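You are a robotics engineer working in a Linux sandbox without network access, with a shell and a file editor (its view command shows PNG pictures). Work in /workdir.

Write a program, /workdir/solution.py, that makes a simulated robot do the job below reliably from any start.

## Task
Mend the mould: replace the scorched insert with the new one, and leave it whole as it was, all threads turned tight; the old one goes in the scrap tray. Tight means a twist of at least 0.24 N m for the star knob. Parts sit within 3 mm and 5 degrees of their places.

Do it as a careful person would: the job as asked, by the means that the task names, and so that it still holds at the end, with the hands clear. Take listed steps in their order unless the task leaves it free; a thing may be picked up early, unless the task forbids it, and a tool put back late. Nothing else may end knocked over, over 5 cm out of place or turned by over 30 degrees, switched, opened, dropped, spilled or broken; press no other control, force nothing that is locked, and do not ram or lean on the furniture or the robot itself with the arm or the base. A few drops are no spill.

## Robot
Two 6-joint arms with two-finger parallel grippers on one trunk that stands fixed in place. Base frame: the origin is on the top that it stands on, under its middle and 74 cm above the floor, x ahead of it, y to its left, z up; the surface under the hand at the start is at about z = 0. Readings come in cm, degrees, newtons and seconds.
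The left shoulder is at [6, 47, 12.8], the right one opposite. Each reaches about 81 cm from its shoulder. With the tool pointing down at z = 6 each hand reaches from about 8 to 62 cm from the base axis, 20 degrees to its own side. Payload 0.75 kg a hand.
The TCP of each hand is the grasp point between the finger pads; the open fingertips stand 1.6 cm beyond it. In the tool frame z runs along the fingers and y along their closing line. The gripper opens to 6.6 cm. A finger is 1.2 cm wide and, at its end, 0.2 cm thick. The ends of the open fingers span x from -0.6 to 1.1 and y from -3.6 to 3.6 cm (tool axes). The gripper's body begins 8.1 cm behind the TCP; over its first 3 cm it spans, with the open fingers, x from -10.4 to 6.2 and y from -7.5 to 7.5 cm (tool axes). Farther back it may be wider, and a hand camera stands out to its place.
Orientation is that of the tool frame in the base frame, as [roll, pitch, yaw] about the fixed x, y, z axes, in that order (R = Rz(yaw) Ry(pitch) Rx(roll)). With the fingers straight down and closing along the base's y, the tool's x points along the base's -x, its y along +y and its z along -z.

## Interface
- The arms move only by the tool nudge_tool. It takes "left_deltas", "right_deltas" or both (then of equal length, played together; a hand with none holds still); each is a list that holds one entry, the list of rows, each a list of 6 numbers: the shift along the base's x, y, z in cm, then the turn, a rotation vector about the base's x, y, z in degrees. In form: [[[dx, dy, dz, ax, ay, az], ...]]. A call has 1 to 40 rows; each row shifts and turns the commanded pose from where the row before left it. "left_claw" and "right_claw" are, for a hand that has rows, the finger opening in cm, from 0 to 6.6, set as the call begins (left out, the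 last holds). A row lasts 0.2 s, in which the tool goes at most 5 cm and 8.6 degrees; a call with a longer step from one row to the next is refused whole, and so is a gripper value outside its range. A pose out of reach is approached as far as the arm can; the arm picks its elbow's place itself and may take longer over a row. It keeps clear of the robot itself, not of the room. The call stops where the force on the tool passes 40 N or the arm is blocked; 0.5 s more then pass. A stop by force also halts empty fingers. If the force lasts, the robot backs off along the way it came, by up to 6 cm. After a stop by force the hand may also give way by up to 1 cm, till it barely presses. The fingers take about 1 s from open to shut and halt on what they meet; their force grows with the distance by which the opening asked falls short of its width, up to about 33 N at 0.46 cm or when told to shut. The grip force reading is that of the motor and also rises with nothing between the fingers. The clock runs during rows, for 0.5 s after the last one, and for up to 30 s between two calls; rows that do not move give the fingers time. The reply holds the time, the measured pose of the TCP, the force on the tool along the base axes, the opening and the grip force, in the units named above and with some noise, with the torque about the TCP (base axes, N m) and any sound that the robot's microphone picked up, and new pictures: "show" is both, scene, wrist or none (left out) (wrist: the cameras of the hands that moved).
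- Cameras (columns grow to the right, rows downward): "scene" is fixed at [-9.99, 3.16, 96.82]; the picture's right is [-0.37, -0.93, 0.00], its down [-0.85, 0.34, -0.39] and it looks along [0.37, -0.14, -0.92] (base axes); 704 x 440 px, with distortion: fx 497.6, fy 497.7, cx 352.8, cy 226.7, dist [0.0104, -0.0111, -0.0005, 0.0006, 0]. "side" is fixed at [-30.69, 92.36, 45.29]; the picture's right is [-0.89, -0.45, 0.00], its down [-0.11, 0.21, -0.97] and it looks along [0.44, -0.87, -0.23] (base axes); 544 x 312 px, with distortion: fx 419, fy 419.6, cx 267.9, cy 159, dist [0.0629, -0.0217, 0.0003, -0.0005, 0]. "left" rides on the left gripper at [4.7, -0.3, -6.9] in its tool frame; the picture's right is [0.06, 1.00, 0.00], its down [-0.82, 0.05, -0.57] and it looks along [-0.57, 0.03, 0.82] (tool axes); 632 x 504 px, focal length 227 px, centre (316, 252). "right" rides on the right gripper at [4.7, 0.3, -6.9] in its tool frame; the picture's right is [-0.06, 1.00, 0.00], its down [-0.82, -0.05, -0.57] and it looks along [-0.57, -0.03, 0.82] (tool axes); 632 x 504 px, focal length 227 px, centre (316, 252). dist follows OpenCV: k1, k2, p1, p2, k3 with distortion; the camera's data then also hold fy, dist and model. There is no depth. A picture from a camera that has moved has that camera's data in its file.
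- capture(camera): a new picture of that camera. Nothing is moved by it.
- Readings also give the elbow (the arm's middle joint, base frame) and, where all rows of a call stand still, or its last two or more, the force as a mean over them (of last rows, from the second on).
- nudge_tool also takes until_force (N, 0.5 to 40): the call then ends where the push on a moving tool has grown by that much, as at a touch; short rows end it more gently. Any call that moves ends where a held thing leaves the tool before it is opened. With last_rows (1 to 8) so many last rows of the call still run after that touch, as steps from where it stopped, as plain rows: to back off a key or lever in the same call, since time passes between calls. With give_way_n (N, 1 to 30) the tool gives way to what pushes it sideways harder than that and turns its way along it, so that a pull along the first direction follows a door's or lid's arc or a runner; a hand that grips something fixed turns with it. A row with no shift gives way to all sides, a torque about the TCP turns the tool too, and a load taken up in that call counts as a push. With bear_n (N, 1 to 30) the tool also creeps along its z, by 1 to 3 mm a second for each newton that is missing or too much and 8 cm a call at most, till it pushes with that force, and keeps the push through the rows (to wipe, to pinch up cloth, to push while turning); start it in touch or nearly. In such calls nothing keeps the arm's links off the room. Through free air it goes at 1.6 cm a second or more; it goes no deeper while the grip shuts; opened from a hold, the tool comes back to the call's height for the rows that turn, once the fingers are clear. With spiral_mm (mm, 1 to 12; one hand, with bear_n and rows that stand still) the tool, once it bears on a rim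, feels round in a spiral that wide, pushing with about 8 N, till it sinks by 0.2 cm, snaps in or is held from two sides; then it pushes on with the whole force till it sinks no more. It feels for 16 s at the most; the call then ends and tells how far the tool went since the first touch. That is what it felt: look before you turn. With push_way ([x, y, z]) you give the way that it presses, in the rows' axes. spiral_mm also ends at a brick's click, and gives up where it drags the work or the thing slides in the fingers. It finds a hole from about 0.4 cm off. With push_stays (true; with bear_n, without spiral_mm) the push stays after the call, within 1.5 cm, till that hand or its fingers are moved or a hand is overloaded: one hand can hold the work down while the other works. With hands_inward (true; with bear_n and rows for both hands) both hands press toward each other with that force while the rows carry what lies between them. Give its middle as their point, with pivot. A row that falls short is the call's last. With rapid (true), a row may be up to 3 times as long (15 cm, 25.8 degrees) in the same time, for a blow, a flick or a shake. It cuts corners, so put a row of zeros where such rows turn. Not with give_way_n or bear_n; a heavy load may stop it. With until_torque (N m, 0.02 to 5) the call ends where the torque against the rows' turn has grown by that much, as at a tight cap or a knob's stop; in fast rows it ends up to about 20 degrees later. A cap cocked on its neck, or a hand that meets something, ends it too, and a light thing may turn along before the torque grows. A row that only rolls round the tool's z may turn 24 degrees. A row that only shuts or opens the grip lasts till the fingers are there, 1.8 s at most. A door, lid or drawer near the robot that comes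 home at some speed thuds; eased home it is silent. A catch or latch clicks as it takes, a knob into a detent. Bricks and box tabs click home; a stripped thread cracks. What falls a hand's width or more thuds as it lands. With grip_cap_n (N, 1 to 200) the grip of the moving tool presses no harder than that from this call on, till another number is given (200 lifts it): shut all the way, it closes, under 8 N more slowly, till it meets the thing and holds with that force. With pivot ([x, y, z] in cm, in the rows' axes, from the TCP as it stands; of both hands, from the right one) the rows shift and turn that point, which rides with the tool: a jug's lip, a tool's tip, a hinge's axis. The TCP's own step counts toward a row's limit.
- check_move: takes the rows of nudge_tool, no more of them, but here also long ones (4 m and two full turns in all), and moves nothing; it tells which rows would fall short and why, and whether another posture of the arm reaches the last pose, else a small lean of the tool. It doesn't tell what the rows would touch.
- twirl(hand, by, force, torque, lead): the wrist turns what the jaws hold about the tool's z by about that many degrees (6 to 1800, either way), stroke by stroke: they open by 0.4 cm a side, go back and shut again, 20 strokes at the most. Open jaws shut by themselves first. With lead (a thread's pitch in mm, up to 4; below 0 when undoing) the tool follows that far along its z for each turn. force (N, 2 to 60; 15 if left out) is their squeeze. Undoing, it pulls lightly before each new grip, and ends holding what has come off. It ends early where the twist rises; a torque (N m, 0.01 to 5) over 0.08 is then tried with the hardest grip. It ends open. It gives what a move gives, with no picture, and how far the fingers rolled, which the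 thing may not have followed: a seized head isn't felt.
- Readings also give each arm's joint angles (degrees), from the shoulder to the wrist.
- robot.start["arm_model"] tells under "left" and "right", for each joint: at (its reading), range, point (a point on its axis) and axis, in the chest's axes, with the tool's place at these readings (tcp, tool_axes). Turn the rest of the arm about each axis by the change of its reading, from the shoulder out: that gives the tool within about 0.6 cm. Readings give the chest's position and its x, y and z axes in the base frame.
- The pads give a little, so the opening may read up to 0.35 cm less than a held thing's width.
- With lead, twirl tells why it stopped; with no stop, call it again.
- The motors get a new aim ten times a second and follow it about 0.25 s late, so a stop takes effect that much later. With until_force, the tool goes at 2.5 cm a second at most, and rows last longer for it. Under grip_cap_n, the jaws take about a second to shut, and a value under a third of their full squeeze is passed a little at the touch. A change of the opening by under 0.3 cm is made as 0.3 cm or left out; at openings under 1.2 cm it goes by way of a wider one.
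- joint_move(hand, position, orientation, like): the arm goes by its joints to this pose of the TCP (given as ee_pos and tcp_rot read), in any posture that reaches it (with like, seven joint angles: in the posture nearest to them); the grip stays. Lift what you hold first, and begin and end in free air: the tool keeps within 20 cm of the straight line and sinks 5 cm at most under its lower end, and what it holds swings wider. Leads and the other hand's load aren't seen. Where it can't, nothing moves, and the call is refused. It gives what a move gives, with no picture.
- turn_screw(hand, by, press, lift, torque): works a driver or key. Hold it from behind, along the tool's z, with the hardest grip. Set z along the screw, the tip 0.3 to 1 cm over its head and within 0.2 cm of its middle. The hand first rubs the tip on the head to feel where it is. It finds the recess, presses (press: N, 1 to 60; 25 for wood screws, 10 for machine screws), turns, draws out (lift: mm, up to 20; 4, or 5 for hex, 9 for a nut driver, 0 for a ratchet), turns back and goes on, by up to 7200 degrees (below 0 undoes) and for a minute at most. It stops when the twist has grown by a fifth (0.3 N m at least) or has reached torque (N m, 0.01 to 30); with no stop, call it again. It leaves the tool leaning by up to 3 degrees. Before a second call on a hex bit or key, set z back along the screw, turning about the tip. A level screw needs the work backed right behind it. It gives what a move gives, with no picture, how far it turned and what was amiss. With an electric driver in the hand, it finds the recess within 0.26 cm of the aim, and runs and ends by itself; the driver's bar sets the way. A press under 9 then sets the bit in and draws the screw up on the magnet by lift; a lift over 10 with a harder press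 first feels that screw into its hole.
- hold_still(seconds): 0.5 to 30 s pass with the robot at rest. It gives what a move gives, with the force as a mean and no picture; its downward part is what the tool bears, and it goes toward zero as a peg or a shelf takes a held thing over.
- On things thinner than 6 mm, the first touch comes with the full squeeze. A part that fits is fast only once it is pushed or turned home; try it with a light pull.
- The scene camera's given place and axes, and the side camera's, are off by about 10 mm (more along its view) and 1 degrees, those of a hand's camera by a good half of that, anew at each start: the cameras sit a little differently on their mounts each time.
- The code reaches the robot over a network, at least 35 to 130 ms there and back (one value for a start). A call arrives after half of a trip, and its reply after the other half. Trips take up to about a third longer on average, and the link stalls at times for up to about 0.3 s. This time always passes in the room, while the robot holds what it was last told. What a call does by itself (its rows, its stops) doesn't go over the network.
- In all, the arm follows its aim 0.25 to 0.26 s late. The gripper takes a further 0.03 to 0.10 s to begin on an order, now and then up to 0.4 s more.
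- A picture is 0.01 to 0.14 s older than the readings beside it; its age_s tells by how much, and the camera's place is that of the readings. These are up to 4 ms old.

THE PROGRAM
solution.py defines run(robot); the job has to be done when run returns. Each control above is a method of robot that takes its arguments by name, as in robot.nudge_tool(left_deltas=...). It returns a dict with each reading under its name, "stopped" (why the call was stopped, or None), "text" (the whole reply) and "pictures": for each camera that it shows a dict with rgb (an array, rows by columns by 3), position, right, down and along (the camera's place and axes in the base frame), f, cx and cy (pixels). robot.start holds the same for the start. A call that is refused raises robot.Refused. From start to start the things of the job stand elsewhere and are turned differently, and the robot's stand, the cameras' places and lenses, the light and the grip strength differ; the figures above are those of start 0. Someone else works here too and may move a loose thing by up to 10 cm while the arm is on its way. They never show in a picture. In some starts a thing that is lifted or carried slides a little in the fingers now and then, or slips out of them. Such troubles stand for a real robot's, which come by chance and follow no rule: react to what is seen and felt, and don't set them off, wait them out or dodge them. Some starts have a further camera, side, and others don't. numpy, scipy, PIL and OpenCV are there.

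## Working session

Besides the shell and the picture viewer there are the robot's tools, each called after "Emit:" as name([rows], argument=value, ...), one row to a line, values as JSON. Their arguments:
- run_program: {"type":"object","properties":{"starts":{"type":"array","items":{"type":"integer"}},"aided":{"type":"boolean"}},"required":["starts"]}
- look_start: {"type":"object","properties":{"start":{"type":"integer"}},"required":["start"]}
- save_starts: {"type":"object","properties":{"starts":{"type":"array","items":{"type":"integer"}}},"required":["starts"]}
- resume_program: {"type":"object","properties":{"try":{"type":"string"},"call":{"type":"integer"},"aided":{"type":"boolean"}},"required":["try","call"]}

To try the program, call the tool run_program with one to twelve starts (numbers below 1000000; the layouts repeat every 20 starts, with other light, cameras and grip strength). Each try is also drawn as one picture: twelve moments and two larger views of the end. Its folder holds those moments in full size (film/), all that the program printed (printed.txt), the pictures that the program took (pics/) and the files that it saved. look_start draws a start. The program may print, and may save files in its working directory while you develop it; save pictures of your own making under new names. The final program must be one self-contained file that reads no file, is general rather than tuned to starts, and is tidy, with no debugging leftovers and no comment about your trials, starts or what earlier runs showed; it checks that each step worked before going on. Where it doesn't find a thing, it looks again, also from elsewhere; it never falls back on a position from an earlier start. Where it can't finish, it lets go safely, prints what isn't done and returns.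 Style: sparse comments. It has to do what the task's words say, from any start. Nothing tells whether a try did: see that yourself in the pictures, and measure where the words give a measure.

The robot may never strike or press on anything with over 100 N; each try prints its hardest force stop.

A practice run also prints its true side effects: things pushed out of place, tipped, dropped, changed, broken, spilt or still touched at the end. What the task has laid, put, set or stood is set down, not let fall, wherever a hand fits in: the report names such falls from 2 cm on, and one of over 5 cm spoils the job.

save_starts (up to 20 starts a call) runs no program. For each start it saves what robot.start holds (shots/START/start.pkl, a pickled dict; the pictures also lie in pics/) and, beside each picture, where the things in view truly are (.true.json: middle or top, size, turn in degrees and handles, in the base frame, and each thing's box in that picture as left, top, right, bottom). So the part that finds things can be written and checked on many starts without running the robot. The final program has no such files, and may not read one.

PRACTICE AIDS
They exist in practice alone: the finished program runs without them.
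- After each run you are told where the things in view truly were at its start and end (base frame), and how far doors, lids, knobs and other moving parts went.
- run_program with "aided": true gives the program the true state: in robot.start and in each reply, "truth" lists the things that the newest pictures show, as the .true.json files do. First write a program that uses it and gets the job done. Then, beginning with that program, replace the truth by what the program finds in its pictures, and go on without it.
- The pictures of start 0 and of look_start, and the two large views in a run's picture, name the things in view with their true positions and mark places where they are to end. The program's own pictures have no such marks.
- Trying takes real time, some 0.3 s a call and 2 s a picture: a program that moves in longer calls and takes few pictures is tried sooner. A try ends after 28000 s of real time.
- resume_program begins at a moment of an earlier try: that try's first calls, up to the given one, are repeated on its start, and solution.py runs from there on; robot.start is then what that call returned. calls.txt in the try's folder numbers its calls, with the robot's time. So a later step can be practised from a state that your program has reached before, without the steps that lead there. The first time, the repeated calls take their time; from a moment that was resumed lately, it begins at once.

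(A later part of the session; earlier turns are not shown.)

```bash
cd /workdir; sed -n 1,420p dev/job.py
```

```text
from core import *
from scipy import ndimage

# ---------------------------------------------------------------- things on the table

# Tests on brightness, redness and greenness, each less that of the bare table.
COLOURS = {
    'bare': lambda light, red, green: (red < 0.14) & (light > -0.8) & (light < 0.33),
    'metal': lambda light, red, green: (light > 0.12) & (red < 0.5),
    'brass': lambda light, red, green: (green > 0.42) & (green > 0.6 * red),
    'brown': lambda light, red, green: (light < -0.4) & (red > 0.45) & (green > 0.26 * red) & (green < 0.62 * red),
    'black': lambda light, red, green: (light < -0.35) & (red > 0.08) & (red < 0.6),
    'red': lambda light, red, green: (red > 0.7) & (green < 0.26 * red),
}


def coloured(view, points, colour, blocks=()):
    return COLOURS[colour](*np.moveaxis(view.tones(points, blocks) - view.arm.bare, -1, 0))


def grid(xs, ys, z=0.0):
    return np.stack(np.meshgrid(xs, ys, [z], indexing='ij'), -1)[:, :, 0]


class Thing:
    """A loose thing. It is gripped across its own y; `seat` is its pose on the mould while it sits there."""

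    def __init__(self, name, shape, size, colour, period=180, grip=0.0, width=None, weight=0.0, home=None):
        self.name, self.shape, self.size, self.colour, self.period = name, shape, size, colour, period
        self.grip, self.width, self.weight = grip, width, weight
        self.home, self.seat, self.pose = home, home, None
        self.footprint = grid(*(np.linspace(-side / 2, side / 2, int(side / 1.4) + 2) for side in size[:2])).reshape(-1, 3)


def an_insert(home=None):
    return Thing('insert', INSERT, (2.2, 3.0, 2.4), 'brass', grip=2.95, width=(2.7, 3.2), home=home)


def a_knob(home):
    return Thing('star knob', KNOB, (3.0, 3.0, 2.1), 'black', period=60, grip=2.35, width=(2.6, 3.45), home=home)


def level(T, z=0.0):
    return upright(T[0, 3], T[1, 3], z, yaw_of(T))


def search(view, thing, places, blocks=(), spread=(1, 1, 0.25, 0.7, 0.7, 8)):
    """The best fit of a thing that stands on the table near one of these places, or where it last stood."""
    step = max(1.0, thing.size[0] / 2.3)
    tops = places + [0, 0, thing.size[2]]
    tops = tops[coloured(view, tops, thing.colour, blocks)]
    cells, first = np.unique(np.round(tops[:, :2] / step), axis=0, return_index=True)
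    yaws = np.arange(0, thing.period, 8 if thing.size[1] > 5 else 12)
    poses = [upright(x, y, 0, yaw) for x, y, _ in tops[np.sort(first)[:30]] for yaw in yaws]
    if not poses:
        return Fit(None)
    eye = view.pose[:3, 3]
    fits = []
    for T in slide_shape(view, thing.shape, poses, step * view.f / norm(tops[0] - eye) + 3, blocks)[:8] + [thing.pose]:
        if T is not None:
            T = shifted(T, (T[:3, 3] - eye) * T[2, 3] / (eye[2] - T[2, 3]))
            fit = fit_shape(view, thing.shape, T, spread, blocks)
            face = apply(fit.pose, thing.footprint * 0.6 + [0, 0, thing.size[2]])
            if coloured(view, face, thing.colour, blocks).mean() > 0.3:
                fits.append(fit)
    return max(fits, key=lambda fit: fit.match * np.sqrt(fit.count), default=Fit(None))


class Table:
    """How high things stand on the table. Whatever isn't known is taken to rise as steeply as a leaning card."""
    STEP, CORNER = 0.5, np.array([-4, -46])
    CELLS = grid(np.arange(-4, 66, STEP), np.arange(-46, 46, STEP))

    def __init__(self, views, known):
        bare = np.any([coloured(view, self.CELLS, 'bare') for view in views], 0)
        bare = ndimage.binary_closing(bare | (ndimage.distance_transform_edt(self.draw(known) == 0) < 1.8 / self.STEP), iterations=2)
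        patches, _ = ndimage.label(ndimage.binary_opening(bare, iterations=2))
        bare = patches == np.bincount(patches[patches > 0]).argmax()
        self.ground = np.minimum(2 * self.STEP * ndimage.distance_transform_edt(~bare), 27)

    def draw(self, prisms):
        heights = np.zeros(self.CELLS.shape[:2], np.float32)
        for prism in sorted(prisms, key=lambda prism: prism.z1):
            cv2.fillPoly(heights, [np.round((prism.outline - self.CORNER) / self.STEP).astype(np.int32)[:, ::-1]], prism.z1)
        return heights

    def heights(self, prisms):
        return ndimage.maximum_filter(np.maximum(self.ground, self.draw(prisms)), 3)

    def at(self, values, points):
        cell = np.clip(np.round((points[..., :2] - self.CORNER) / self.STEP).astype(int), 0, np.array(values.shape) - 1)
        return values[cell[..., 0], cell[..., 1]]

    def clearance(self, heights, points):
        under = self.at(heights, points)
        return np.where(under > 0, points[..., 2] - under, 9).min()


def trunk_clearance(points):
    return norm(points[..., :2], axis=-1).min() - 4.0


# ---------------------------------------------------------------- seeing and carrying

class Bench:
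    """Both arms, and what is known of the things before them."""

    def __init__(self, robot):
        self.arms = [Arm(robot, 'left'), Arm(robot, 'right')]
        self.knobs = [a_knob(upright(0, y, KNOB_SEAT)) for y in STUDS]
        self.plate = Thing('top plate', PLATE, (5.6, 18.4, 1.45), 'metal', grip=3.3, width=(2.45, 3.0), weight=3.8,
                           home=upright(0, 0, PLATE_SEAT))
        self.inserts = [an_insert(upright(0, y, POCKET_FLOOR, 90)) for y in POCKETS]
        self.new, self.old = an_insert(), None
        self.tray = Thing('scrap tray', TRAY, (8.8, 11.8, 2.8), 'red')
        self.mould = Thing('mould', None, (5.6, 18.4, KNOB_SEAT), 'metal')
        self.things = self.knobs + [self.plate] + self.inserts + [self.new, self.tray]
        self.table = None

    def holder(self, thing):
        return next((arm for arm in self.arms if arm.held is thing), None)

    def pose_of(self, thing):
        return thing.pose if thing.seat is None else self.mould.pose @ thing.seat

    def mould_shape(self, without=None):
        shape = BOLSTER + [prism for y in STUDS for prism in placed(STUD, upright(0, y))]
        closed = self.plate.seat is not None and self.plate is not without
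        for thing in self.things:
            if thing.seat is not None and thing is not without and not (closed and thing.shape is INSERT):
                shape += placed(ROUND_KNOB if thing in self.knobs else thing.shape, thing.seat)
        return shape if closed else shape + RIMS

    def standing(self, without=None):
        prisms = placed(self.mould_shape(without), self.mould.pose)
        for thing in self.things:
            if thing.seat is None and thing.pose is not None and thing is not without and not self.holder(thing):
                prisms += placed(thing.shape, thing.pose)
        return prisms

    def in_hand(self, arm):
        return blocks_of(arm.held.shape[:2], arm.pose @ arm.hold) if arm.held else []

    def travel(self, arm, goal):
        """Go to a pose over whatever lies between."""
        for other in self.arms:
            if other is not arm and not other.parked:
                self.park(other)
        arm.parked = False
        here, heights, outline = arm.pose, self.table.heights(self.standing()), arm.outline()
        at = lambda T, z, R=None: frame([T[0, 3], T[1, 3], z], (T if R is None else R)[:3, :3])
        low = min(here[2, 3], goal[2, 3])
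        middle = frame(np.maximum((here[:3, 3] + goal[:3, 3]) / 2, [20, -99, 0]))
        routes = [[], [at(here, 0, goal)], [at(goal, 0, here)], [at(middle, 0, here), at(middle, 0, goal)]]
        options = []
        for k, route in enumerate(routes):
            try:
                path = arm.path([at(T, low) for T in [here] + route + [goal]], arm.q, 1.0)
            except Trouble:
                continue
            poses = [moved(arm.chain.forward(q)[0], arm.error) for q in path]
            points = np.array([apply(at(T, low), outline) for T in poses])
            z = low + max(0, 1 - self.table.clearance(heights, points))
            options.append((z + 0.5 * k + 20 * max(0, 1 - trunk_clearance(points)), z, route))
        if not options:
            raise Trouble('a place is out of reach')
        _, z, route = min(options, key=lambda option: option[0])
        note('travel', arm.name, here[:3, 3], goal[:3, 3], 'yaw', yaw_of(goal), 'z', z, len(route), [round(o[0], 1) for o in options])
        lift = [at(here, z)] * bool(here[2, 3] < z - 0.1)
        drop = [at(goal, z)] * bool(goal[2, 3] < z - 0.1)
        if not arm.go(*lift, *(at(T, z) for T in route), *drop, goal, speed=2.0 if arm.held else 3.0):
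            raise Trouble('the arm met something on its way')

    def park(self, arm):
        arm.parked = True
        self.travel(arm, hand_down([18, 33 * arm.side, 20], -30 * arm.side))
        arm.parked = True
        arm.sync()

    def locate(self, arm, view=None, without=None):
        """Learn from a picture of the mould where the hand truly is; False if the mould isn't seen there."""
        view = view or arm.look()
        shape, guess, about = self.mould_shape(without), self.mould.pose, frame(arm.pose[:3, 3])
        blocks = self.in_hand(arm) + (blocks_of(without.shape[:2], self.pose_of(without)) if without else [])
        fit = best_fit(view, shape, guess, [0.2] * 3 + [0.6] * 3, 12, None, blocks, about, 1) if arm.located else Fit(None)
        if fit.match < 0.3:
            poses = [guess @ upright(0, 0, 0, yaw) for yaw in range(-9, 10, 3)]
            fit = max(fit, best_fit(view, shape, guess, [1, 1, 1, 4, 4, 4], 58, poses, blocks, about, 4), key=lambda f: f.score)
        error = gap(arm.read, guess @ inv(fit.pose) @ arm.pose) if fit.count else arm.error
        note('locate', arm.name, error, 'change', error - arm.error, fit.match, fit.count)
        note('PIC', view, [(shape, fit.pose)], blocks, 'locate')
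        if fit.match < 0.27 or fit.count < 40:
            return False
        if arm.located and (norm((error - arm.error)[:2]) > 0.9 or abs((error - arm.error)[5]) > 2.5):
            self.mould.pose = level(fit.pose)
            error = gap(arm.read, self.mould.pose @ inv(fit.pose) @ arm.pose)
        arm.error, arm.located = error, True
        view.place(arm.pose, arm.mount)
        return True

    def track(self, arm, without=None):
        """Look at the mould and at what the hand holds."""
        view = arm.look()
        if arm.held:
            self.inspect(arm, view)
        if not self.locate(arm, view, without):
            self.mould.lost = True
            raise Trouble('the mould is not where it was')
        return view

    def inspect(self, arm, view):
        """Measure how the thing sits between the fingers."""
        thing, tool = arm.held, view.tool
        turns = range(0, 60, 15) if thing in self.knobs else [0]
        poses = [tool @ frame(R=rot([0, tilt, 0])) @ arm.hold @ upright(0, 0, 0, yaw) for tilt in (-12, 0, 12) for yaw in turns]
        spread = [0.15, 0.05, 0.2, 0.7, 2.5, 30 if thing in self.knobs else 1]
        fit = best_fit(view, thing.shape, tool @ arm.hold, spread, 25, poses, about=tool)
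        hold = inv(tool) @ fit.pose
        note('inspect', arm.name, thing.name, hold[:3, 3], turn_of(hold[:3, :3] @ rot([0, 180, 0])), fit.match, fit.count)
        note('PIC', view, [(thing.shape, fit.pose)], (), 'inspect')
        note('TRUTH', arm, thing, fit.pose)
        if fit.match > 0.2:
            arm.hold = hold

    def free_places(self, thing, around, radius):
        """Bare places of the table, nearest first."""
        places = self.table.CELLS[self.table.heights(self.standing(thing)) < 1.5]
        distance = norm(places[:, :2] - around, axis=1)
        return places[np.argsort(distance)[:(distance < radius).sum()]]

    def sight(self, arm, thing, radius=13):
        """Look for a thing on the table and note where it stands."""
        view = arm.look()
        fit = search(view, thing, self.free_places(thing, thing.pose[:2, 3], radius), self.in_hand(arm))
        note('sight', arm.name, thing.name, fit.pose is not None and untwist(fit.pose), fit.match, fit.count)
        note('PIC', view, [(thing.shape, fit.pose)], (), 'sight')
        if fit.match < 0.25:
            return False
        note('TRUTH', arm, thing, fit.pose)
        turn = wrap(yaw_of(fit.pose) - yaw_of(thing.pose), thing.period)
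        thing.pose = upright(*fit.pose[:2, 3], 0, yaw_of(thing.pose) + turn)
        if norm(fit.pose[:2, 3] - arm.pose[:2, 3]) < 3 and arm.pose[2, 3] < 7:
            arm.error[2] -= 0.5 * fit.pose[2, 3]
        return True

    def overview(self, arm, x, y):
        goal = hand_down([x, y, 30], 0)
        if self.table:
            self.travel(arm, goal)
        else:
            arm.go(goal, speed=3)
        return arm.look()

    def find(self, thing):
        """Look for a thing from above, from one place after another."""
        near = thing.pose[:2, 3] if thing.pose is not None else np.array([22, 0])
        stands = [(arm, x, y * arm.side) for arm in self.arms for x in (16, 23, 30) for y in (6, 20)]
        for arm, x, y in sorted(stands, key=lambda stand: norm(near - stand[1:]))[:6]:
            view = self.overview(arm, x, y)
            if thing is self.mould:
                thing.shape = self.mould_shape()
                fit = search(view, thing, grid(np.arange(8, 44), np.arange(-20, 21)).reshape(-1, 3))
            else:
                fit = search(view, thing, self.free_places(thing, near, 45), self.in_hand(arm))
            note('find', thing.name, fit.match, fit.count)
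            note('PIC', view, [(thing.shape, fit.pose)], (), 'find')
            if fit.match > 0.35:
                thing.pose, thing.lost = level(fit.pose), False
                return
        raise Trouble(f'the {thing.name} was not found')

    def grasps(self, arm, thing, pose, leans=(0,)):
        """Poses in which this hand can hold the thing at that pose, best first."""
        heights, outline = self.table.heights(self.standing(thing)), arm.outline(thing.width[1] + 1.2)[:57]
        options = []
        for turn in range(0, 360, thing.period):
            for lean in leans:
                grasp = hand_down(pose[:3, 3] + [0, 0, thing.grip + abs(lean) / 80], yaw_of(pose) + turn, lean)
                points = apply(grasp, outline)
                room = min(self.table.clearance(heights, points), trunk_clearance(points))
                if room > -0.5 and arm.reaches(grasp):
                    options.append((abs(lean) / 30 - min(room, 1.5) + abs(wrap(yaw_of(grasp) + 20 * arm.side)) / 400, grasp))
        return [grasp for _, grasp in sorted(options, key=lambda option: option[0])]

    def spot_for(self, thing, arms):
        """A roomy place on the table near the thing, where these arms can take it."""
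        room = self.table.STEP * ndimage.distance_transform_edt(self.table.heights(self.standing(thing)) == 0)
        here = self.holder(thing).pose if self.holder(thing) else self.pose_of(thing)
        places, options = self.table.CELLS[::3, ::3].reshape(-1, 3), []
        places = places[np.all([norm(places[:, :2] - arm.chain.points[1, :2], axis=1) < 53 for arm in arms], 0)]
        for turn in (0, 30, -30, 60, -60, 90, -90) if thing.period > 60 else (0,):
            T = upright(0, 0, 0, yaw_of(here) + turn)
            least = self.table.at(room, places[:, None] + apply(T, thing.footprint)).min(1)
            cost = norm(places[:, :2] - here[:2, 3], axis=1) - 2.5 * np.minimum(least, 4) + abs(turn) / 20
            options += [(c, shifted(T, p)) for c, p in zip(cost[least > 2], places[least > 2])]
        for _, spot in sorted(options, key=lambda option: option[0])[:300]:
            if norm(spot[:2, 3]) > 15 and all(self.grasps(arm, thing, spot) for arm in arms):
                return spot
        raise Trouble(f'there is no room for the {thing.name}')

    def close_in(self, arm, thing, yaw):
        """Bring the open fingers round a thing on the mould."""
        def grasp(rise):
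            return hand_down(self.pose_of(thing)[:3, 3] + [0, 0, thing.grip + rise], yaw_of(self.mould.pose) + yaw)

        arm.claw(6.6)
        self.travel(arm, grasp(6.5))
        arm.sync()
        self.track(arm)
        arm.go(grasp(2.8))
        self.track(arm)
        arm.settle(grasp(2.8), 0.3, 0.4, 2)
        arm.go(grasp(0.3), claw=4.4)
        self.track(arm)
        arm.settle(grasp(0), 0.09, 0.13)

    def reach_for(self, arm, thing):
        """Bring the open fingers round a thing on the table, looking again at each stage."""
        arm.claw(6.6)
        for _ in range(5):
            options = self.grasps(arm, thing, thing.pose, (0, 20, -20))
            if not options:
                raise Trouble(f'the {thing.name} is out of reach')
            before, relation = thing.pose, inv(thing.pose) @ options[0]
            for rise in (7, 3, 0):
                goal = shifted(thing.pose @ relation, [0, 0, rise])
                if rise == 7:
                    self.travel(arm, goal)
                    arm.sync()
                elif rise:
                    arm.settle(goal, 0.3, 0.4, 2)
                else:
                    arm.settle(shifted(goal, [0, 0, 3]), 0.3, 0.5, 2)
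                    arm.go(shifted(goal, [0, 0, 0.3]), claw=thing.width[1] + 1.2)
                if not self.sight(arm, thing):
                    self.travel(arm, shifted(goal, [0, 0, 7 - rise]))
                    self.find(thing)
                    break
                change, before = gap(before, thing.pose), thing.pose
                if norm(change[:2]) > (2.5, 1, 0.5)[(7, 3, 0).index(rise)] or (thing.period > 60 and abs(change[5]) > 15):
                    break
            else:
                arm.settle(thing.pose @ relation, 0.08, 0.13)
                return
        raise Trouble(f'the {thing.name} does not stay in one place')

    def grip(self, arm, thing):
        if not thing.width[0] < arm.claw(0) < thing.width[1]:
            note('bad grip', arm.opening)
            raise Trouble(f'the {thing.name} was not gripped')

    def take(self, arm, thing):
        """From here on the gripped thing moves with the hand."""
        hold = inv(arm.pose) @ self.pose_of(thing)
        arm.held, arm.hold, arm.weight = thing, frame(hold[:3, 3] * [1, 0, 1], hold[:3, :3]), thing.weight
        thing.pose, thing.seat = level(self.pose_of(thing)), None

    def pick(self, arm, thing):
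        if thing.seat is None:
            self.reach_for(arm, thing)
            self.grip(arm, thing)
            self.take(arm, thing)
            arm.go(shifted(arm.pose, [0, 0, 1.5]))
        else:
            seat = thing.seat
            self.close_in(arm, thing, yaw_of(seat) if thing is self.plate else -90 * arm.side)
            self.grip(arm, thing)
            self.take(arm, thing)
            clear = (STUD_TOP if thing is self.plate else POCKET_RIM) + 0.3
            if not arm.feel(clear + thing.grip, firm=8, step=0.3):
                arm.feel(seat[2, 3] + thing.grip - 0.5)
                self.release(arm, seat)
                raise Trouble(f'the {thing.name} sticks')
        self.inspect(arm, arm.look())

    def release(self, arm, seat=None):
        thing = arm.held
        thing.pose, thing.seat = level(arm.pose @ arm.hold), seat
        arm.held, arm.weight = None, 0.0
        arm.relax()
        arm.claw(thing.width[1] + 1.2)
        arm.go(shifted(arm.pose, [0, 0, 3]))

    def foot(self, arm):
        """Height of the held thing's foot."""
        return (arm.pose @ arm.hold)[2, 3]

    def lower(self, arm, floor):
        """Set the held thing down by feel; whether it came to rest on that level."""
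        arm.feel(arm.pose[2, 3] - self.foot(arm) + floor - 0.8)
        note('lower', arm.held.name, self.foot(arm), floor)
        return self.foot(arm) < floor + 0.35

    def put(self, arm, spot):
        """Stand the held thing on the table."""
        thing = arm.held
        if thing.period == 60:
            spot = upright(*spot[:3, 3], yaw_of(self.grasps(arm, thing, spot)[0]) - yaw_of(arm.pose) + yaw_of(arm.pose @ arm.hold))
        self.travel(arm, shifted(spot, [0, 0, 1.5]) @ inv(arm.hold))
        self.inspect(arm, arm.look())
        arm.settle(shifted(spot, [0, 0, 0.6]) @ inv(arm.hold), 0.5, 0.3, 1.5)
        self.lower(arm, 0)
        self.release(arm)
        if not self.sight(arm, thing, 3):
            raise Trouble(f'the {thing.name} does not stand where it was put')

    def fetch(self, thing, target):
        """Get the thing into a hand that reaches the target, by way of the table if need be."""
        if self.holder(thing):
            return self.holder(thing)
        pose = self.pose_of(thing)
        arms = sorted(self.arms, key=lambda arm: max(arm.distance(pose), arm.distance(target)) - 2 * arm.side)
        givers = [arm for arm in arms if (arm.distance(pose) < 56 if thing.seat is not None else self.grasps(arm, thing, pose, (0, 20, -20)))]
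        takers = [arm for arm in arms if arm.distance(target) < 56]
        if not givers or not takers:
            raise Trouble(f'the {thing.name} is out of reach')
        arm = next((arm for arm in givers if arm in takers), givers[0])
        self.pick(arm, thing)
        if arm not in takers or tilt_of(arm.hold) > 10:
            self.put(arm, self.spot_for(thing, {arm, takers[0]}))
```

```bash
cd /workdir; sed -n 421,900p dev/job.py; cat dev/drive.py; cat solution.py
```

```text
            arm = takers[0]
            self.pick(arm, thing)
        return arm

    def measure(self, arm, thing):
        """Look how a thing sits on the mould, and tell whether it is home."""
        view = self.track(arm, without=thing)
        home = self.mould.pose @ thing.home
        poses = [shifted(home, [0, 0, z]) for z in (0, 1.1)]
        fits = [fit_shape(view, thing.shape, T, [0.2, 0.2, 0.4, 3, 3, 2], blocks_of(BOLSTER, self.mould.pose)) for T in poses]
        fit = max(fits, key=lambda fit: fit.score)
        miss = gap(home, fit.pose)
        note('measure', thing.name, miss, fit.match, fit.count, [f.match for f in fits])
        note('PIC', view, [(thing.shape, fit.pose)], (), 'measure')
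        note('TRUTH', arm, thing, fit.pose)
        if fit.match > 0.25 and norm(miss[:2]) < 0.25 and miss[2] < 0.3 and norm(miss[3:]) < 4:
            thing.seat = thing.home
            return True
        thing.seat = level(inv(self.mould.pose) @ fit.pose, fit.pose[2, 3])
        return False


# ---------------------------------------------------------------- the job

class Job(Bench):

    def survey(self):
        for arm in self.arms:
            arm.sync()
            arm.go(hand_down([22, 33 * arm.side, 22], 0), hand_down([14, 28 * arm.side, 12], -40 * arm.side))
            views = []
            for opening in (5.2, 6.6):
                arm.claw(opening)
                views.append(arm.look())
            arm.mount, match = fit_mount(views[::-1], arm.mount)
            note('mount', arm.mount[:3, 3], match)
            arm.go(hand_down([18, 33 * arm.side, 20], -30 * arm.side))
        views = []
        for arm in self.arms:
            views += [self.overview(arm, x, 12 * arm.side) for x in (30, 16)]
            arm.bare = np.nanmedian(views[-1].tones(grid(np.arange(4, 24), np.arange(-30, 31))), (0, 1))
            arm.go(hand_down([18, 33 * arm.side, 20], -30 * arm.side), speed=3)
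            arm.parked = True
        self.mould.shape = self.mould_shape()
        places = grid(np.arange(8, 44), np.arange(-20, 21)).reshape(-1, 3)
        fit = max((search(view, self.mould, places, spread=(1, 1, 1, 4, 4, 4)) for view in views), key=lambda f: f.match * f.count)
        note('mould', untwist(fit.pose), fit.match)
        self.mould.pose = upright(*fit.pose[:2, 3], 0, wrap(yaw_of(fit.pose), 180))
        travels = []
        for arm in self.arms:
            marks = []
            for y in (8, -2):
                arm.go(hand_down(self.mould.pose[:3, 3] + [-1, y * arm.side, 16], 0), speed=3)
                if not self.locate(arm):
                    raise Trouble('the mould was not found')
                marks.append([complex(*arm.read[:2, 3]), complex(*arm.pose[:2, 3])])
            read, true = np.diff(marks, axis=0)[0]
            travels.append(read / true)
            arm.go(hand_down([18, 33 * arm.side, 20], -30 * arm.side), speed=3)
        self.anchor(views, np.angle(sum(travels), deg=True))

    def anchor(self, views, turn):
        turned = self.mould.pose @ upright(0, 0, 0, turn)
        for arm in self.arms:
            read = arm.reading_for(hand_down(self.mould.pose[:3, 3] + [-1, -2 * arm.side, 16], 0))
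            arm.error = gap(read, turned @ inv(self.mould.pose) @ moved(read, arm.error))
        shift = np.r_[np.mean([arm.error[:2] for arm in self.arms], 0), 0]
        self.mould.pose = shifted(turned, -shift)
        for arm in self.arms:
            arm.error[:3] -= shift
        note('anchor', untwist(self.mould.pose), [arm.error for arm in self.arms])
        for view in views:
            view.place(moved(view.read, view.arm.error), view.arm.mount)
            fit = best_fit(view, self.mould.shape, self.mould.pose, [0.3] * 3 + [1.2] * 3, 15, about=frame(view.tool[:3, 3]))
            note('view', gap(view.tool, self.mould.pose @ inv(fit.pose) @ view.tool), fit.match, fit.count)
            if fit.match > 0.35 and fit.count > 200:
                view.place(self.mould.pose @ inv(fit.pose) @ view.tool, view.arm.mount)
        self.table = Table(views, self.standing())
        places = self.table.CELLS[(self.table.ground < 11) & (self.table.draw(self.standing()) == 0)]
        for thing in (self.tray, self.new):
            fit = max((search(view, thing, places) for view in views), key=lambda fit: fit.match * np.sqrt(fit.count))
            note(thing.name, fit.pose is not None and untwist(fit.pose), fit.match, fit.count)
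            if fit.match > 0.3:
                thing.pose = level(fit.pose)
        self.table = Table(views, self.standing())
        for thing in (self.tray, self.new):
            if thing.pose is None:
                self.find(thing)

    def arm_for(self, knob):
        return min(self.arms, key=lambda arm: arm.distance(self.mould.pose @ knob.home))

    def wind(self, arm, by):
        """Roll the open hand so that a stroke of this many degrees ends near the wrist's limit."""
        arm.roll(150 * np.sign(by) - by - arm.q[5] * arm.side)

    def follow(self, arm, knob):
        """Centre the open fingers on a knob that has moved along its thread."""
        arm.roll(wrap(yaw_of(self.mould.pose) - yaw_of(arm.pose) + arm.q[5] * arm.side) - arm.q[5] * arm.side)
        self.track(arm)
        arm.settle(hand_down(self.pose_of(knob)[:3, 3] + [0, 0, knob.grip], yaw_of(arm.pose)), 0.09, 0.13)

    def turned(self, knob, by):
        knob.undone = np.clip(knob.undone + by, 0, THREAD)
        knob.seat = shifted(knob.home, [0, 0, knob.undone / 360 * PITCH])

    def undo(self, knob):
        arm = self.arm_for(knob)
        if knob.seat is not None:
            knob.undone = 0
            self.close_in(arm, knob, 0)
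            total = 0
            for k, by in enumerate([180] + [300] * 7 + [180] * 6):
                if k in (3, 6, 10):
                    self.follow(arm, knob)
                self.wind(arm, by)
                self.grip(arm, knob)
                arm.roll(by)
                note('stroke', arm.name, by, arm.opening, arm.twist, arm.force, arm.pose[:3, 3] - self.pose_of(knob)[:3, 3])
                self.turned(knob, by)
                total += by
                if total > THREAD + 60:
                    before = arm.pose
                    if arm.feel(before[2, 3] + 0.7, firm=5.5):
                        knob.seat = shifted(knob.seat, arm.pose[:3, 3] - before[:3, 3])
                        self.take(arm, knob)
                        break
                    arm.relax()
                arm.claw(4.4)
            else:
                raise Trouble('a star knob does not come off')
        if arm.held:
            self.put(arm, self.spot_for(knob, [arm]))

    def open_mould(self):
        arm = self.fetch(self.plate, self.mould.pose)
        self.put(arm, self.spot_for(self.plate, [arm]))

    def find_scorched(self):
        arm = min(self.arms, key=lambda arm: arm.distance(self.tray.pose) + arm.distance(self.mould.pose))
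        arm.claw(6.6)
        self.travel(arm, hand_down(self.mould.pose[:3, 3] + [0, -2 * arm.side * -1, 13], yaw_of(self.mould.pose)))
        view = self.track(arm)
        face = np.array([[x, y, 2.4] for x in (-0.8, 0.8) for y in (-1.2, -0.4, 0.4, 1.2)])
        shine = np.array([np.nanmedian(view.tones(apply(self.pose_of(insert), face)) @ [0.5, 0, 1]) for insert in self.inserts])
        note('shine', shine)
        first, second = np.sort(shine)[:2]
        if not second - first > 0.2:
            raise Trouble('no insert looks scorched')
        self.old = self.inserts[shine.argmin()]
        self.old.name, self.old.colour, self.new.home = 'scorched insert', 'brown', self.old.home

    def scrap(self):
        arm = self.fetch(self.old, self.tray.pose)
        for _ in range(4):
            heights, options = self.table.heights(self.standing()), []
            for turn in (0, 90, 180, 270):
                spot = self.tray.pose @ upright(0, 0, 0.4, turn)
                points = apply(spot @ inv(arm.hold), arm.outline(4.4))
                points = points[points[:, 2] > 4]
                room = min(self.table.clearance(heights, points), trunk_clearance(points), 1.5)
                if arm.reaches(spot @ inv(arm.hold)):
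                    options.append((abs(wrap(yaw_of(spot @ inv(arm.hold)) - yaw_of(arm.pose))) / 400 + turn % 180 / 200 - room, turn))
            if not options:
                raise Trouble('the scrap tray is out of reach')
            turn = min(options)[1]
            goal = lambda z: self.tray.pose @ upright(0, 0, z, turn) @ inv(arm.hold)
            for z in (8, 4):
                before = self.tray.pose
                self.travel(arm, goal(z))
                if not self.sight(arm, self.tray):
                    self.find(self.tray)
                if norm(gap(before, self.tray.pose)[:2]) > z / 3:
                    break
            else:
                break
        else:
            raise Trouble('the scrap tray does not stay in one place')
        self.inspect(arm, arm.look())
        arm.go(goal(4), goal(1.1))
        self.lower(arm, 0.4)
        self.release(arm)
        arm.go(shifted(arm.pose, [0, 0, 5]), claw=6.6)
        view = arm.look()
        floor = apply(self.tray.pose, grid(np.arange(-3.5, 3.6, 0.25), np.arange(-5, 5.1, 0.25), 2.8))
        note('in tray', coloured(view, floor, 'brown').sum() / 16)
        note('PIC', view, [], (), 'tray')

    def hover(self, arm, heights, yaw):
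        """Bring the held thing over its home, looking again at each of these heights."""
        thing = arm.held

        def goal(z):
            return self.mould.pose @ upright(*thing.home[:2, 3], z, yaw) @ inv(arm.hold)

        for k, z in enumerate(heights):
            if z > STUD_TOP + 0.8:
                self.travel(arm, goal(z))
                arm.sync()
            else:
                arm.settle(goal(z), 0.15, 0.2, 1.5)
            self.track(arm)
        arm.settle(goal(heights[-1]), 0.05, 0.15)

    def fit_new(self):
        arm = self.fetch(self.new, self.mould.pose @ self.new.home)
        yaw = wrap(yaw_of(arm.pose @ arm.hold) - yaw_of(arm.pose) + 90, 360) - 90
        yaw = -90 * arm.side + 180 * round(yaw / 180)
        self.hover(arm, (7.5, 4.3, 3.0), yaw)
        for k in range(4):
            if self.lower(arm, POCKET_FLOOR):
                break
            if k == 2:
                arm.relax()
                arm.send([[0.0] * 6] * 2, bear_n=8, spiral_mm=3)
                arm.command, arm.aimed, arm.meant, arm.synced = arm.read, arm.q, arm.q, False
                note('spiral', self.foot(arm))
                if self.foot(arm) < POCKET_FLOOR + 0.35:
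                    break
            arm.feel(arm.pose[2, 3] - self.foot(arm) + 2.9, firm=8)
            self.hover(arm, (3.0,), yaw)
        else:
            raise Trouble('the new insert does not go into its pocket')
        self.release(arm, self.new.home)
        arm.claw(6.6)
        if not self.measure(arm, self.new):
            raise Trouble('the new insert is not home')

    def close_mould(self):
        arm = self.fetch(self.plate, self.mould.pose)
        yaw = 180 * round(wrap(yaw_of(arm.pose @ arm.hold) - yaw_of(arm.pose)) / 180)
        self.hover(arm, (7.6, 6.5), yaw)
        for k in range(4):
            if self.lower(arm, PLATE_SEAT):
                break
            z = 5.3 if self.foot(arm) < 5.6 else 6.5
            arm.feel(arm.pose[2, 3] - self.foot(arm) + z, firm=8)
            self.hover(arm, (z,), yaw)
        if self.foot(arm) > 5.6:
            raise Trouble('the top plate does not go over its studs')
        self.release(arm, self.plate.home)
        arm.go(shifted(arm.pose, [0, 0, 3]), claw=6.6)
        if not self.measure(arm, self.plate):
            raise Trouble('the top plate is not home')

    def run_on(self, knob):
        """Start a knob on its stud and turn it down to half a turn short of the plate."""
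        arm = self.fetch(knob, self.mould.pose @ knob.home)
        for _ in range(3):
            yaw = yaw_of(arm.pose @ arm.hold) - yaw_of(arm.pose)
            self.hover(arm, (7.6, 6.6), yaw)
            self.wind(arm, -300)
            self.lower(arm, STUD_TOP)
            before = arm.pose
            arm.roll(-300, until_torque=0.25)
            note('started', arm.name, arm.opening, arm.twist, arm.force, self.foot(arm))
            if not arm.feel(arm.pose[2, 3] + 0.5, firm=5.5):
                break
        else:
            raise Trouble('a star knob does not catch on its thread')
        arm.held, knob.undone = None, THREAD
        self.turned(knob, -300)
        arm.relax()
        for k, by in enumerate([-300] * 5 + [-180]):
            arm.claw(4.4)
            if k in (0, 3):
                self.follow(arm, knob)
            self.wind(arm, by)
            self.grip(arm, knob)
            if not arm.roll(by, until_torque=0.25):
                raise Trouble('a star knob runs stiffly')
            note('stroke', arm.name, by, arm.opening, arm.twist, arm.force, arm.pose[:3, 3] - self.pose_of(knob)[:3, 3])
            self.turned(knob, by)
        arm.claw(4.4)

    def tighten(self, knob, torque, then=0):
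        """Turn a knob in small steps until it resists with this torque; how far it went."""
        arm = self.arm_for(knob)
        if norm(arm.pose[:3, 3] - self.pose_of(knob)[:3, 3] - [0, 0, knob.grip]) > 1:
            self.close_in(arm, knob, 0)
        total, out = 0, []
        for _ in range(4):
            self.wind(arm, -300)
            arm.roll(-4)
            friction = -arm.twist
            self.grip(arm, knob)
            while arm.q[5] * arm.side > -150:
                step = 10 if -arm.twist < friction + 0.07 and torque < 0.2 else 4
                arm.roll(-step)
                total += step
                out.append(round(-arm.twist, 2))
                if -arm.twist > friction + torque:
                    note('tighten', arm.name, total, friction, arm.opening, out)
                    arm.roll(then)
                    arm.claw(4.4)
                    self.turned(knob, -total + then)
                    return total
            arm.claw(4.4)
        raise Trouble('a star knob does not come tight')

    def fasten(self):
        first, second = self.knobs
        self.tighten(second, 0.15, then=60)
        self.tighten(first, 0.15)
        self.tighten(second, 0.4)
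        self.tighten(first, 0.4)
        self.tighten(second, 0.4)

    def finish(self):
        for arm in self.arms:
            if not arm.parked:
                self.park(arm)

    def steps(self):
        return [(self.survey,), (self.undo, self.knobs[0]), (self.undo, self.knobs[1]), (self.open_mould,), (self.find_scorched,),
                (self.scrap,), (self.fit_new,), (self.close_mould,), (self.run_on, self.knobs[0]), (self.run_on, self.knobs[1]),
                (self.fasten,), (self.finish,)]
import sys;sys.path.insert(0,'/workdir/dev')
import core,job,dbg,pickle,time,os,traceback
from core import *
class Count:
    def __init__(s,robot,n=0): s.r=robot;s.n=n;s.start=robot.start;s.Refused=robot.Refused;s.last=robot.start
    def __getattr__(s,k):
        if k.startswith('__'): raise AttributeError(k)
        f=getattr(s.r,k)
        def g(**kw):
            s.n+=1;r=f(**kw);s.last=r;return r
        return g
    def __getstate__(s): return {'n':s.n}
NAMES={'top plate':'mould top plate'}
def hook(robot,J):
    log=dbg.logger();ll=open('learn.txt','a');os.makedirs('v',exist_ok=True);seen=set()
    def note(*a):
        if a[0]=='learn': print(a[1],*np.round(np.hstack(a[2:]),3),file=ll,flush=True)
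        elif a[0]=='PIC':
            v,items,blocks,tag=a[1:];items=[i for i in items if i[1] is not None]
            cv2.imwrite('v/%04d_%s.jpg'%(robot.n,tag),dbg.draw(core,v,items,2,blocks)[...,::-1],[1,80])
            A=v.arm;pickle.dump(dict(jpg=cv2.imencode('.png',v.rgb)[1],pose=v.pose,tool=v.tool,f=v.f,centre=v.centre,opening=v.opening,M=J.mould.pose,bare=A.bare,hold=A.hold if A.held else None,fits=[i[1] for i in items],truth=A.reply.get('truth')),open('v/%04d_%s.pkl'%(robot.n,tag),'wb'))
        elif a[0]=='TRUTH':
            A,th,T=a[1:];tr=A.reply.get('truth') or []
            b=[t for t in tr if t['name']=='mould bolster']
            if b: J.true_mould=upright(*b[0]['centre'][:2],0,b[0]['yaw']+90)
            c=[t for t in tr if t['name']==NAMES.get(th.name,th.name) and 'centre' in t]
            if c and hasattr(J,'true_mould'):
                h={'top plate':1.85,'star knob':1.15,'scrap tray':1.4}.get(th.name,1.2);p=apply(J.true_mould@inv(J.mould.pose)@T,[0,0,h]);t=min(c,key=lambda t:norm(t['centre']-p))
                log('      true-fit',t['centre']-p,'true',t['centre'],'yaw',t['yaw'],'tilt',t['tilt'],'fit tilt',tilt_of(T),'mould',J.true_mould[:2,3],yaw_of(J.true_mould))
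        else: log('%4d %5.0f'%(robot.n,robot.last['time']),*a)
    core.HOOK[0]=note;return note
def drive(robot,load=None,stop=99):
    if load:
        J=pickle.load(open(load,'rb'));R=J.arms[0].robot;R.__init__(robot,R.n)
        for t in J.things:
            for n in ('INSERT','KNOB','PLATE','TRAY'):
                if len(t.shape)==len(getattr(core,n)) and np.allclose(t.shape[0].z1,getattr(core,n)[0].z1,atol=.1): t.shape=getattr(core,n)
    else: R=Count(robot);J=job.Job(R);J.step=0
    note=hook(R,J);t0=time.time()
    try:
        while J.step<min(stop,len(J.steps())):
            f,*args=J.steps()[J.step];note('=====',J.step,f.__name__,'real',time.time()-t0)
            keep=[a.reply for a in J.arms]
            for a in J.arms: a.reply={k:v for k,v in a.reply.items() if k!='pictures'}
            pickle.dump(J,open('ck%d_%d.pkl'%(J.step,R.n),'wb'))
            (J.attempt(f,*args) if hasattr(J,'attempt') else f(*args));J.step+=1
        note('DONE',time.time()-t0)
    except Exception: note('FAILED',traceback.format_exc())
import sys;sys.path.insert(0,'/workdir/dev')
from drive import drive
def run(robot): drive(robot)
```

Emit:
run_program(starts=[60,61], aided=true)

```text
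start 60: the program ran to its end; ended at 567 s after 314 calls; force stops 0; side effects: none; picture: runs/018_start60/film.png
truly, at the start (base frame, cm): insert middle [14.7, -15.0, 1.2], turned 101.0 degrees; mould top plate middle [21.0, -1.0, 5.6], turned -90.0 degrees; star knob middle [21.0, 6.4, 6.3], turned -90.0 degrees; star knob middle [21.0, -8.4, 6.3], turned -90.0 degrees; scrap tray top [25.6, -27.3, 0.4], turned -100.0 degrees; leaflet middle [46.4, -2.2, 13.3], turned -102.0 degrees; mould bolster middle [21.0, -1.0, 3.1], turned -90.0 degrees; scrap tray middle [25.6, -27.3, 1.4], turned -100.0 degrees; stock jar middle [56.8, -44.0, 5.5], turned 130.0 degrees; stock jar middle [58.0, -54.0, 5.5], turned 90.0 degrees
truly, at the end (base frame, cm): insert middle [21.1, 3.4, 2.6], turned -90.0 degrees; insert middle [21.1, 0.6, 2.6], turned -90.0 degrees; insert middle [21.1, -2.2, 2.6], turned 90.0 degrees; insert middle [21.1, -5.0, 2.6], turned -90.0 degrees; mould top plate middle [32.2, 12.4, 1.8], turned -89.0 degrees; star knob middle [21.4, 14.0, 1.2], turned -91.0 degrees; star knob middle [30.6, -8.4, 1.2], turned -30.0 degrees; scorched insert middle [25.6, -27.3, 1.6], turned -100.0 degrees; scrap tray top [25.6, -27.3, 0.4], turned -100.0 degrees; scrap tray middle [25.6, -27.3, 1.4], turned -100.0 degrees; leaflet middle [46.4, -2.2, 13.3], turned -102.0 degrees; mould bolster middle [21.1, -0.8, 3.1], turned -90.0 degrees; stock jar middle [56.8, -44.0, 5.5], turned 130.0 degrees

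start 61: the program ran to its end; ended at 71 s after 26 calls; force stops 0; side effects: none; picture: runs/018_start61/film.png
truly, at the start (base frame, cm): insert middle [19.8, -20.0, 1.2], turned 106.0 degrees; mould top plate middle [21.0, -6.0, 5.6], turned -90.0 degrees; star knob middle [21.0, 1.4, 6.3], turned -90.0 degrees; star knob middle [21.0, -13.4, 6.3], turned -90.0 degrees; scrap tray top [25.5, -34.6, 0.4], turned 9.0 degrees; stock box middle [56.5, 44.6, 7.5], turned -92.0 degrees; stock box middle [56.5, 45.0, 2.5], turned -85.0 degrees; scrap tray middle [25.5, -34.6, 1.4], turned 9.0 degrees; stock jar middle [56.8, -49.0, 5.5], turned 130.0 degrees; stock jar middle [58.0, -59.0, 5.5], turned 90.0 degrees
truly, at the end (base frame, cm): insert middle [19.8, -20.0, 1.2], turned 106.0 degrees; mould top plate middle [21.0, -6.0, 5.6], turned -90.0 degrees; star knob middle [21.0, 1.4, 6.3], turned -90.0 degrees; star knob middle [21.0, -13.4, 6.3], turned -90.0 degrees; scrap tray top [25.5, -34.6, 0.4], turned 9.0 degrees; mould bolster middle [21.0, -6.0, 3.1], turned -90.0 degrees; scrap tray middle [25.5, -34.6, 1.4], turned 9.0 degrees; leaflet middle [41.9, -1.4, 13.3], turned -95.0 degrees; stock jar middle [56.8, -49.0, 5.5], turned 130.0 degrees
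```

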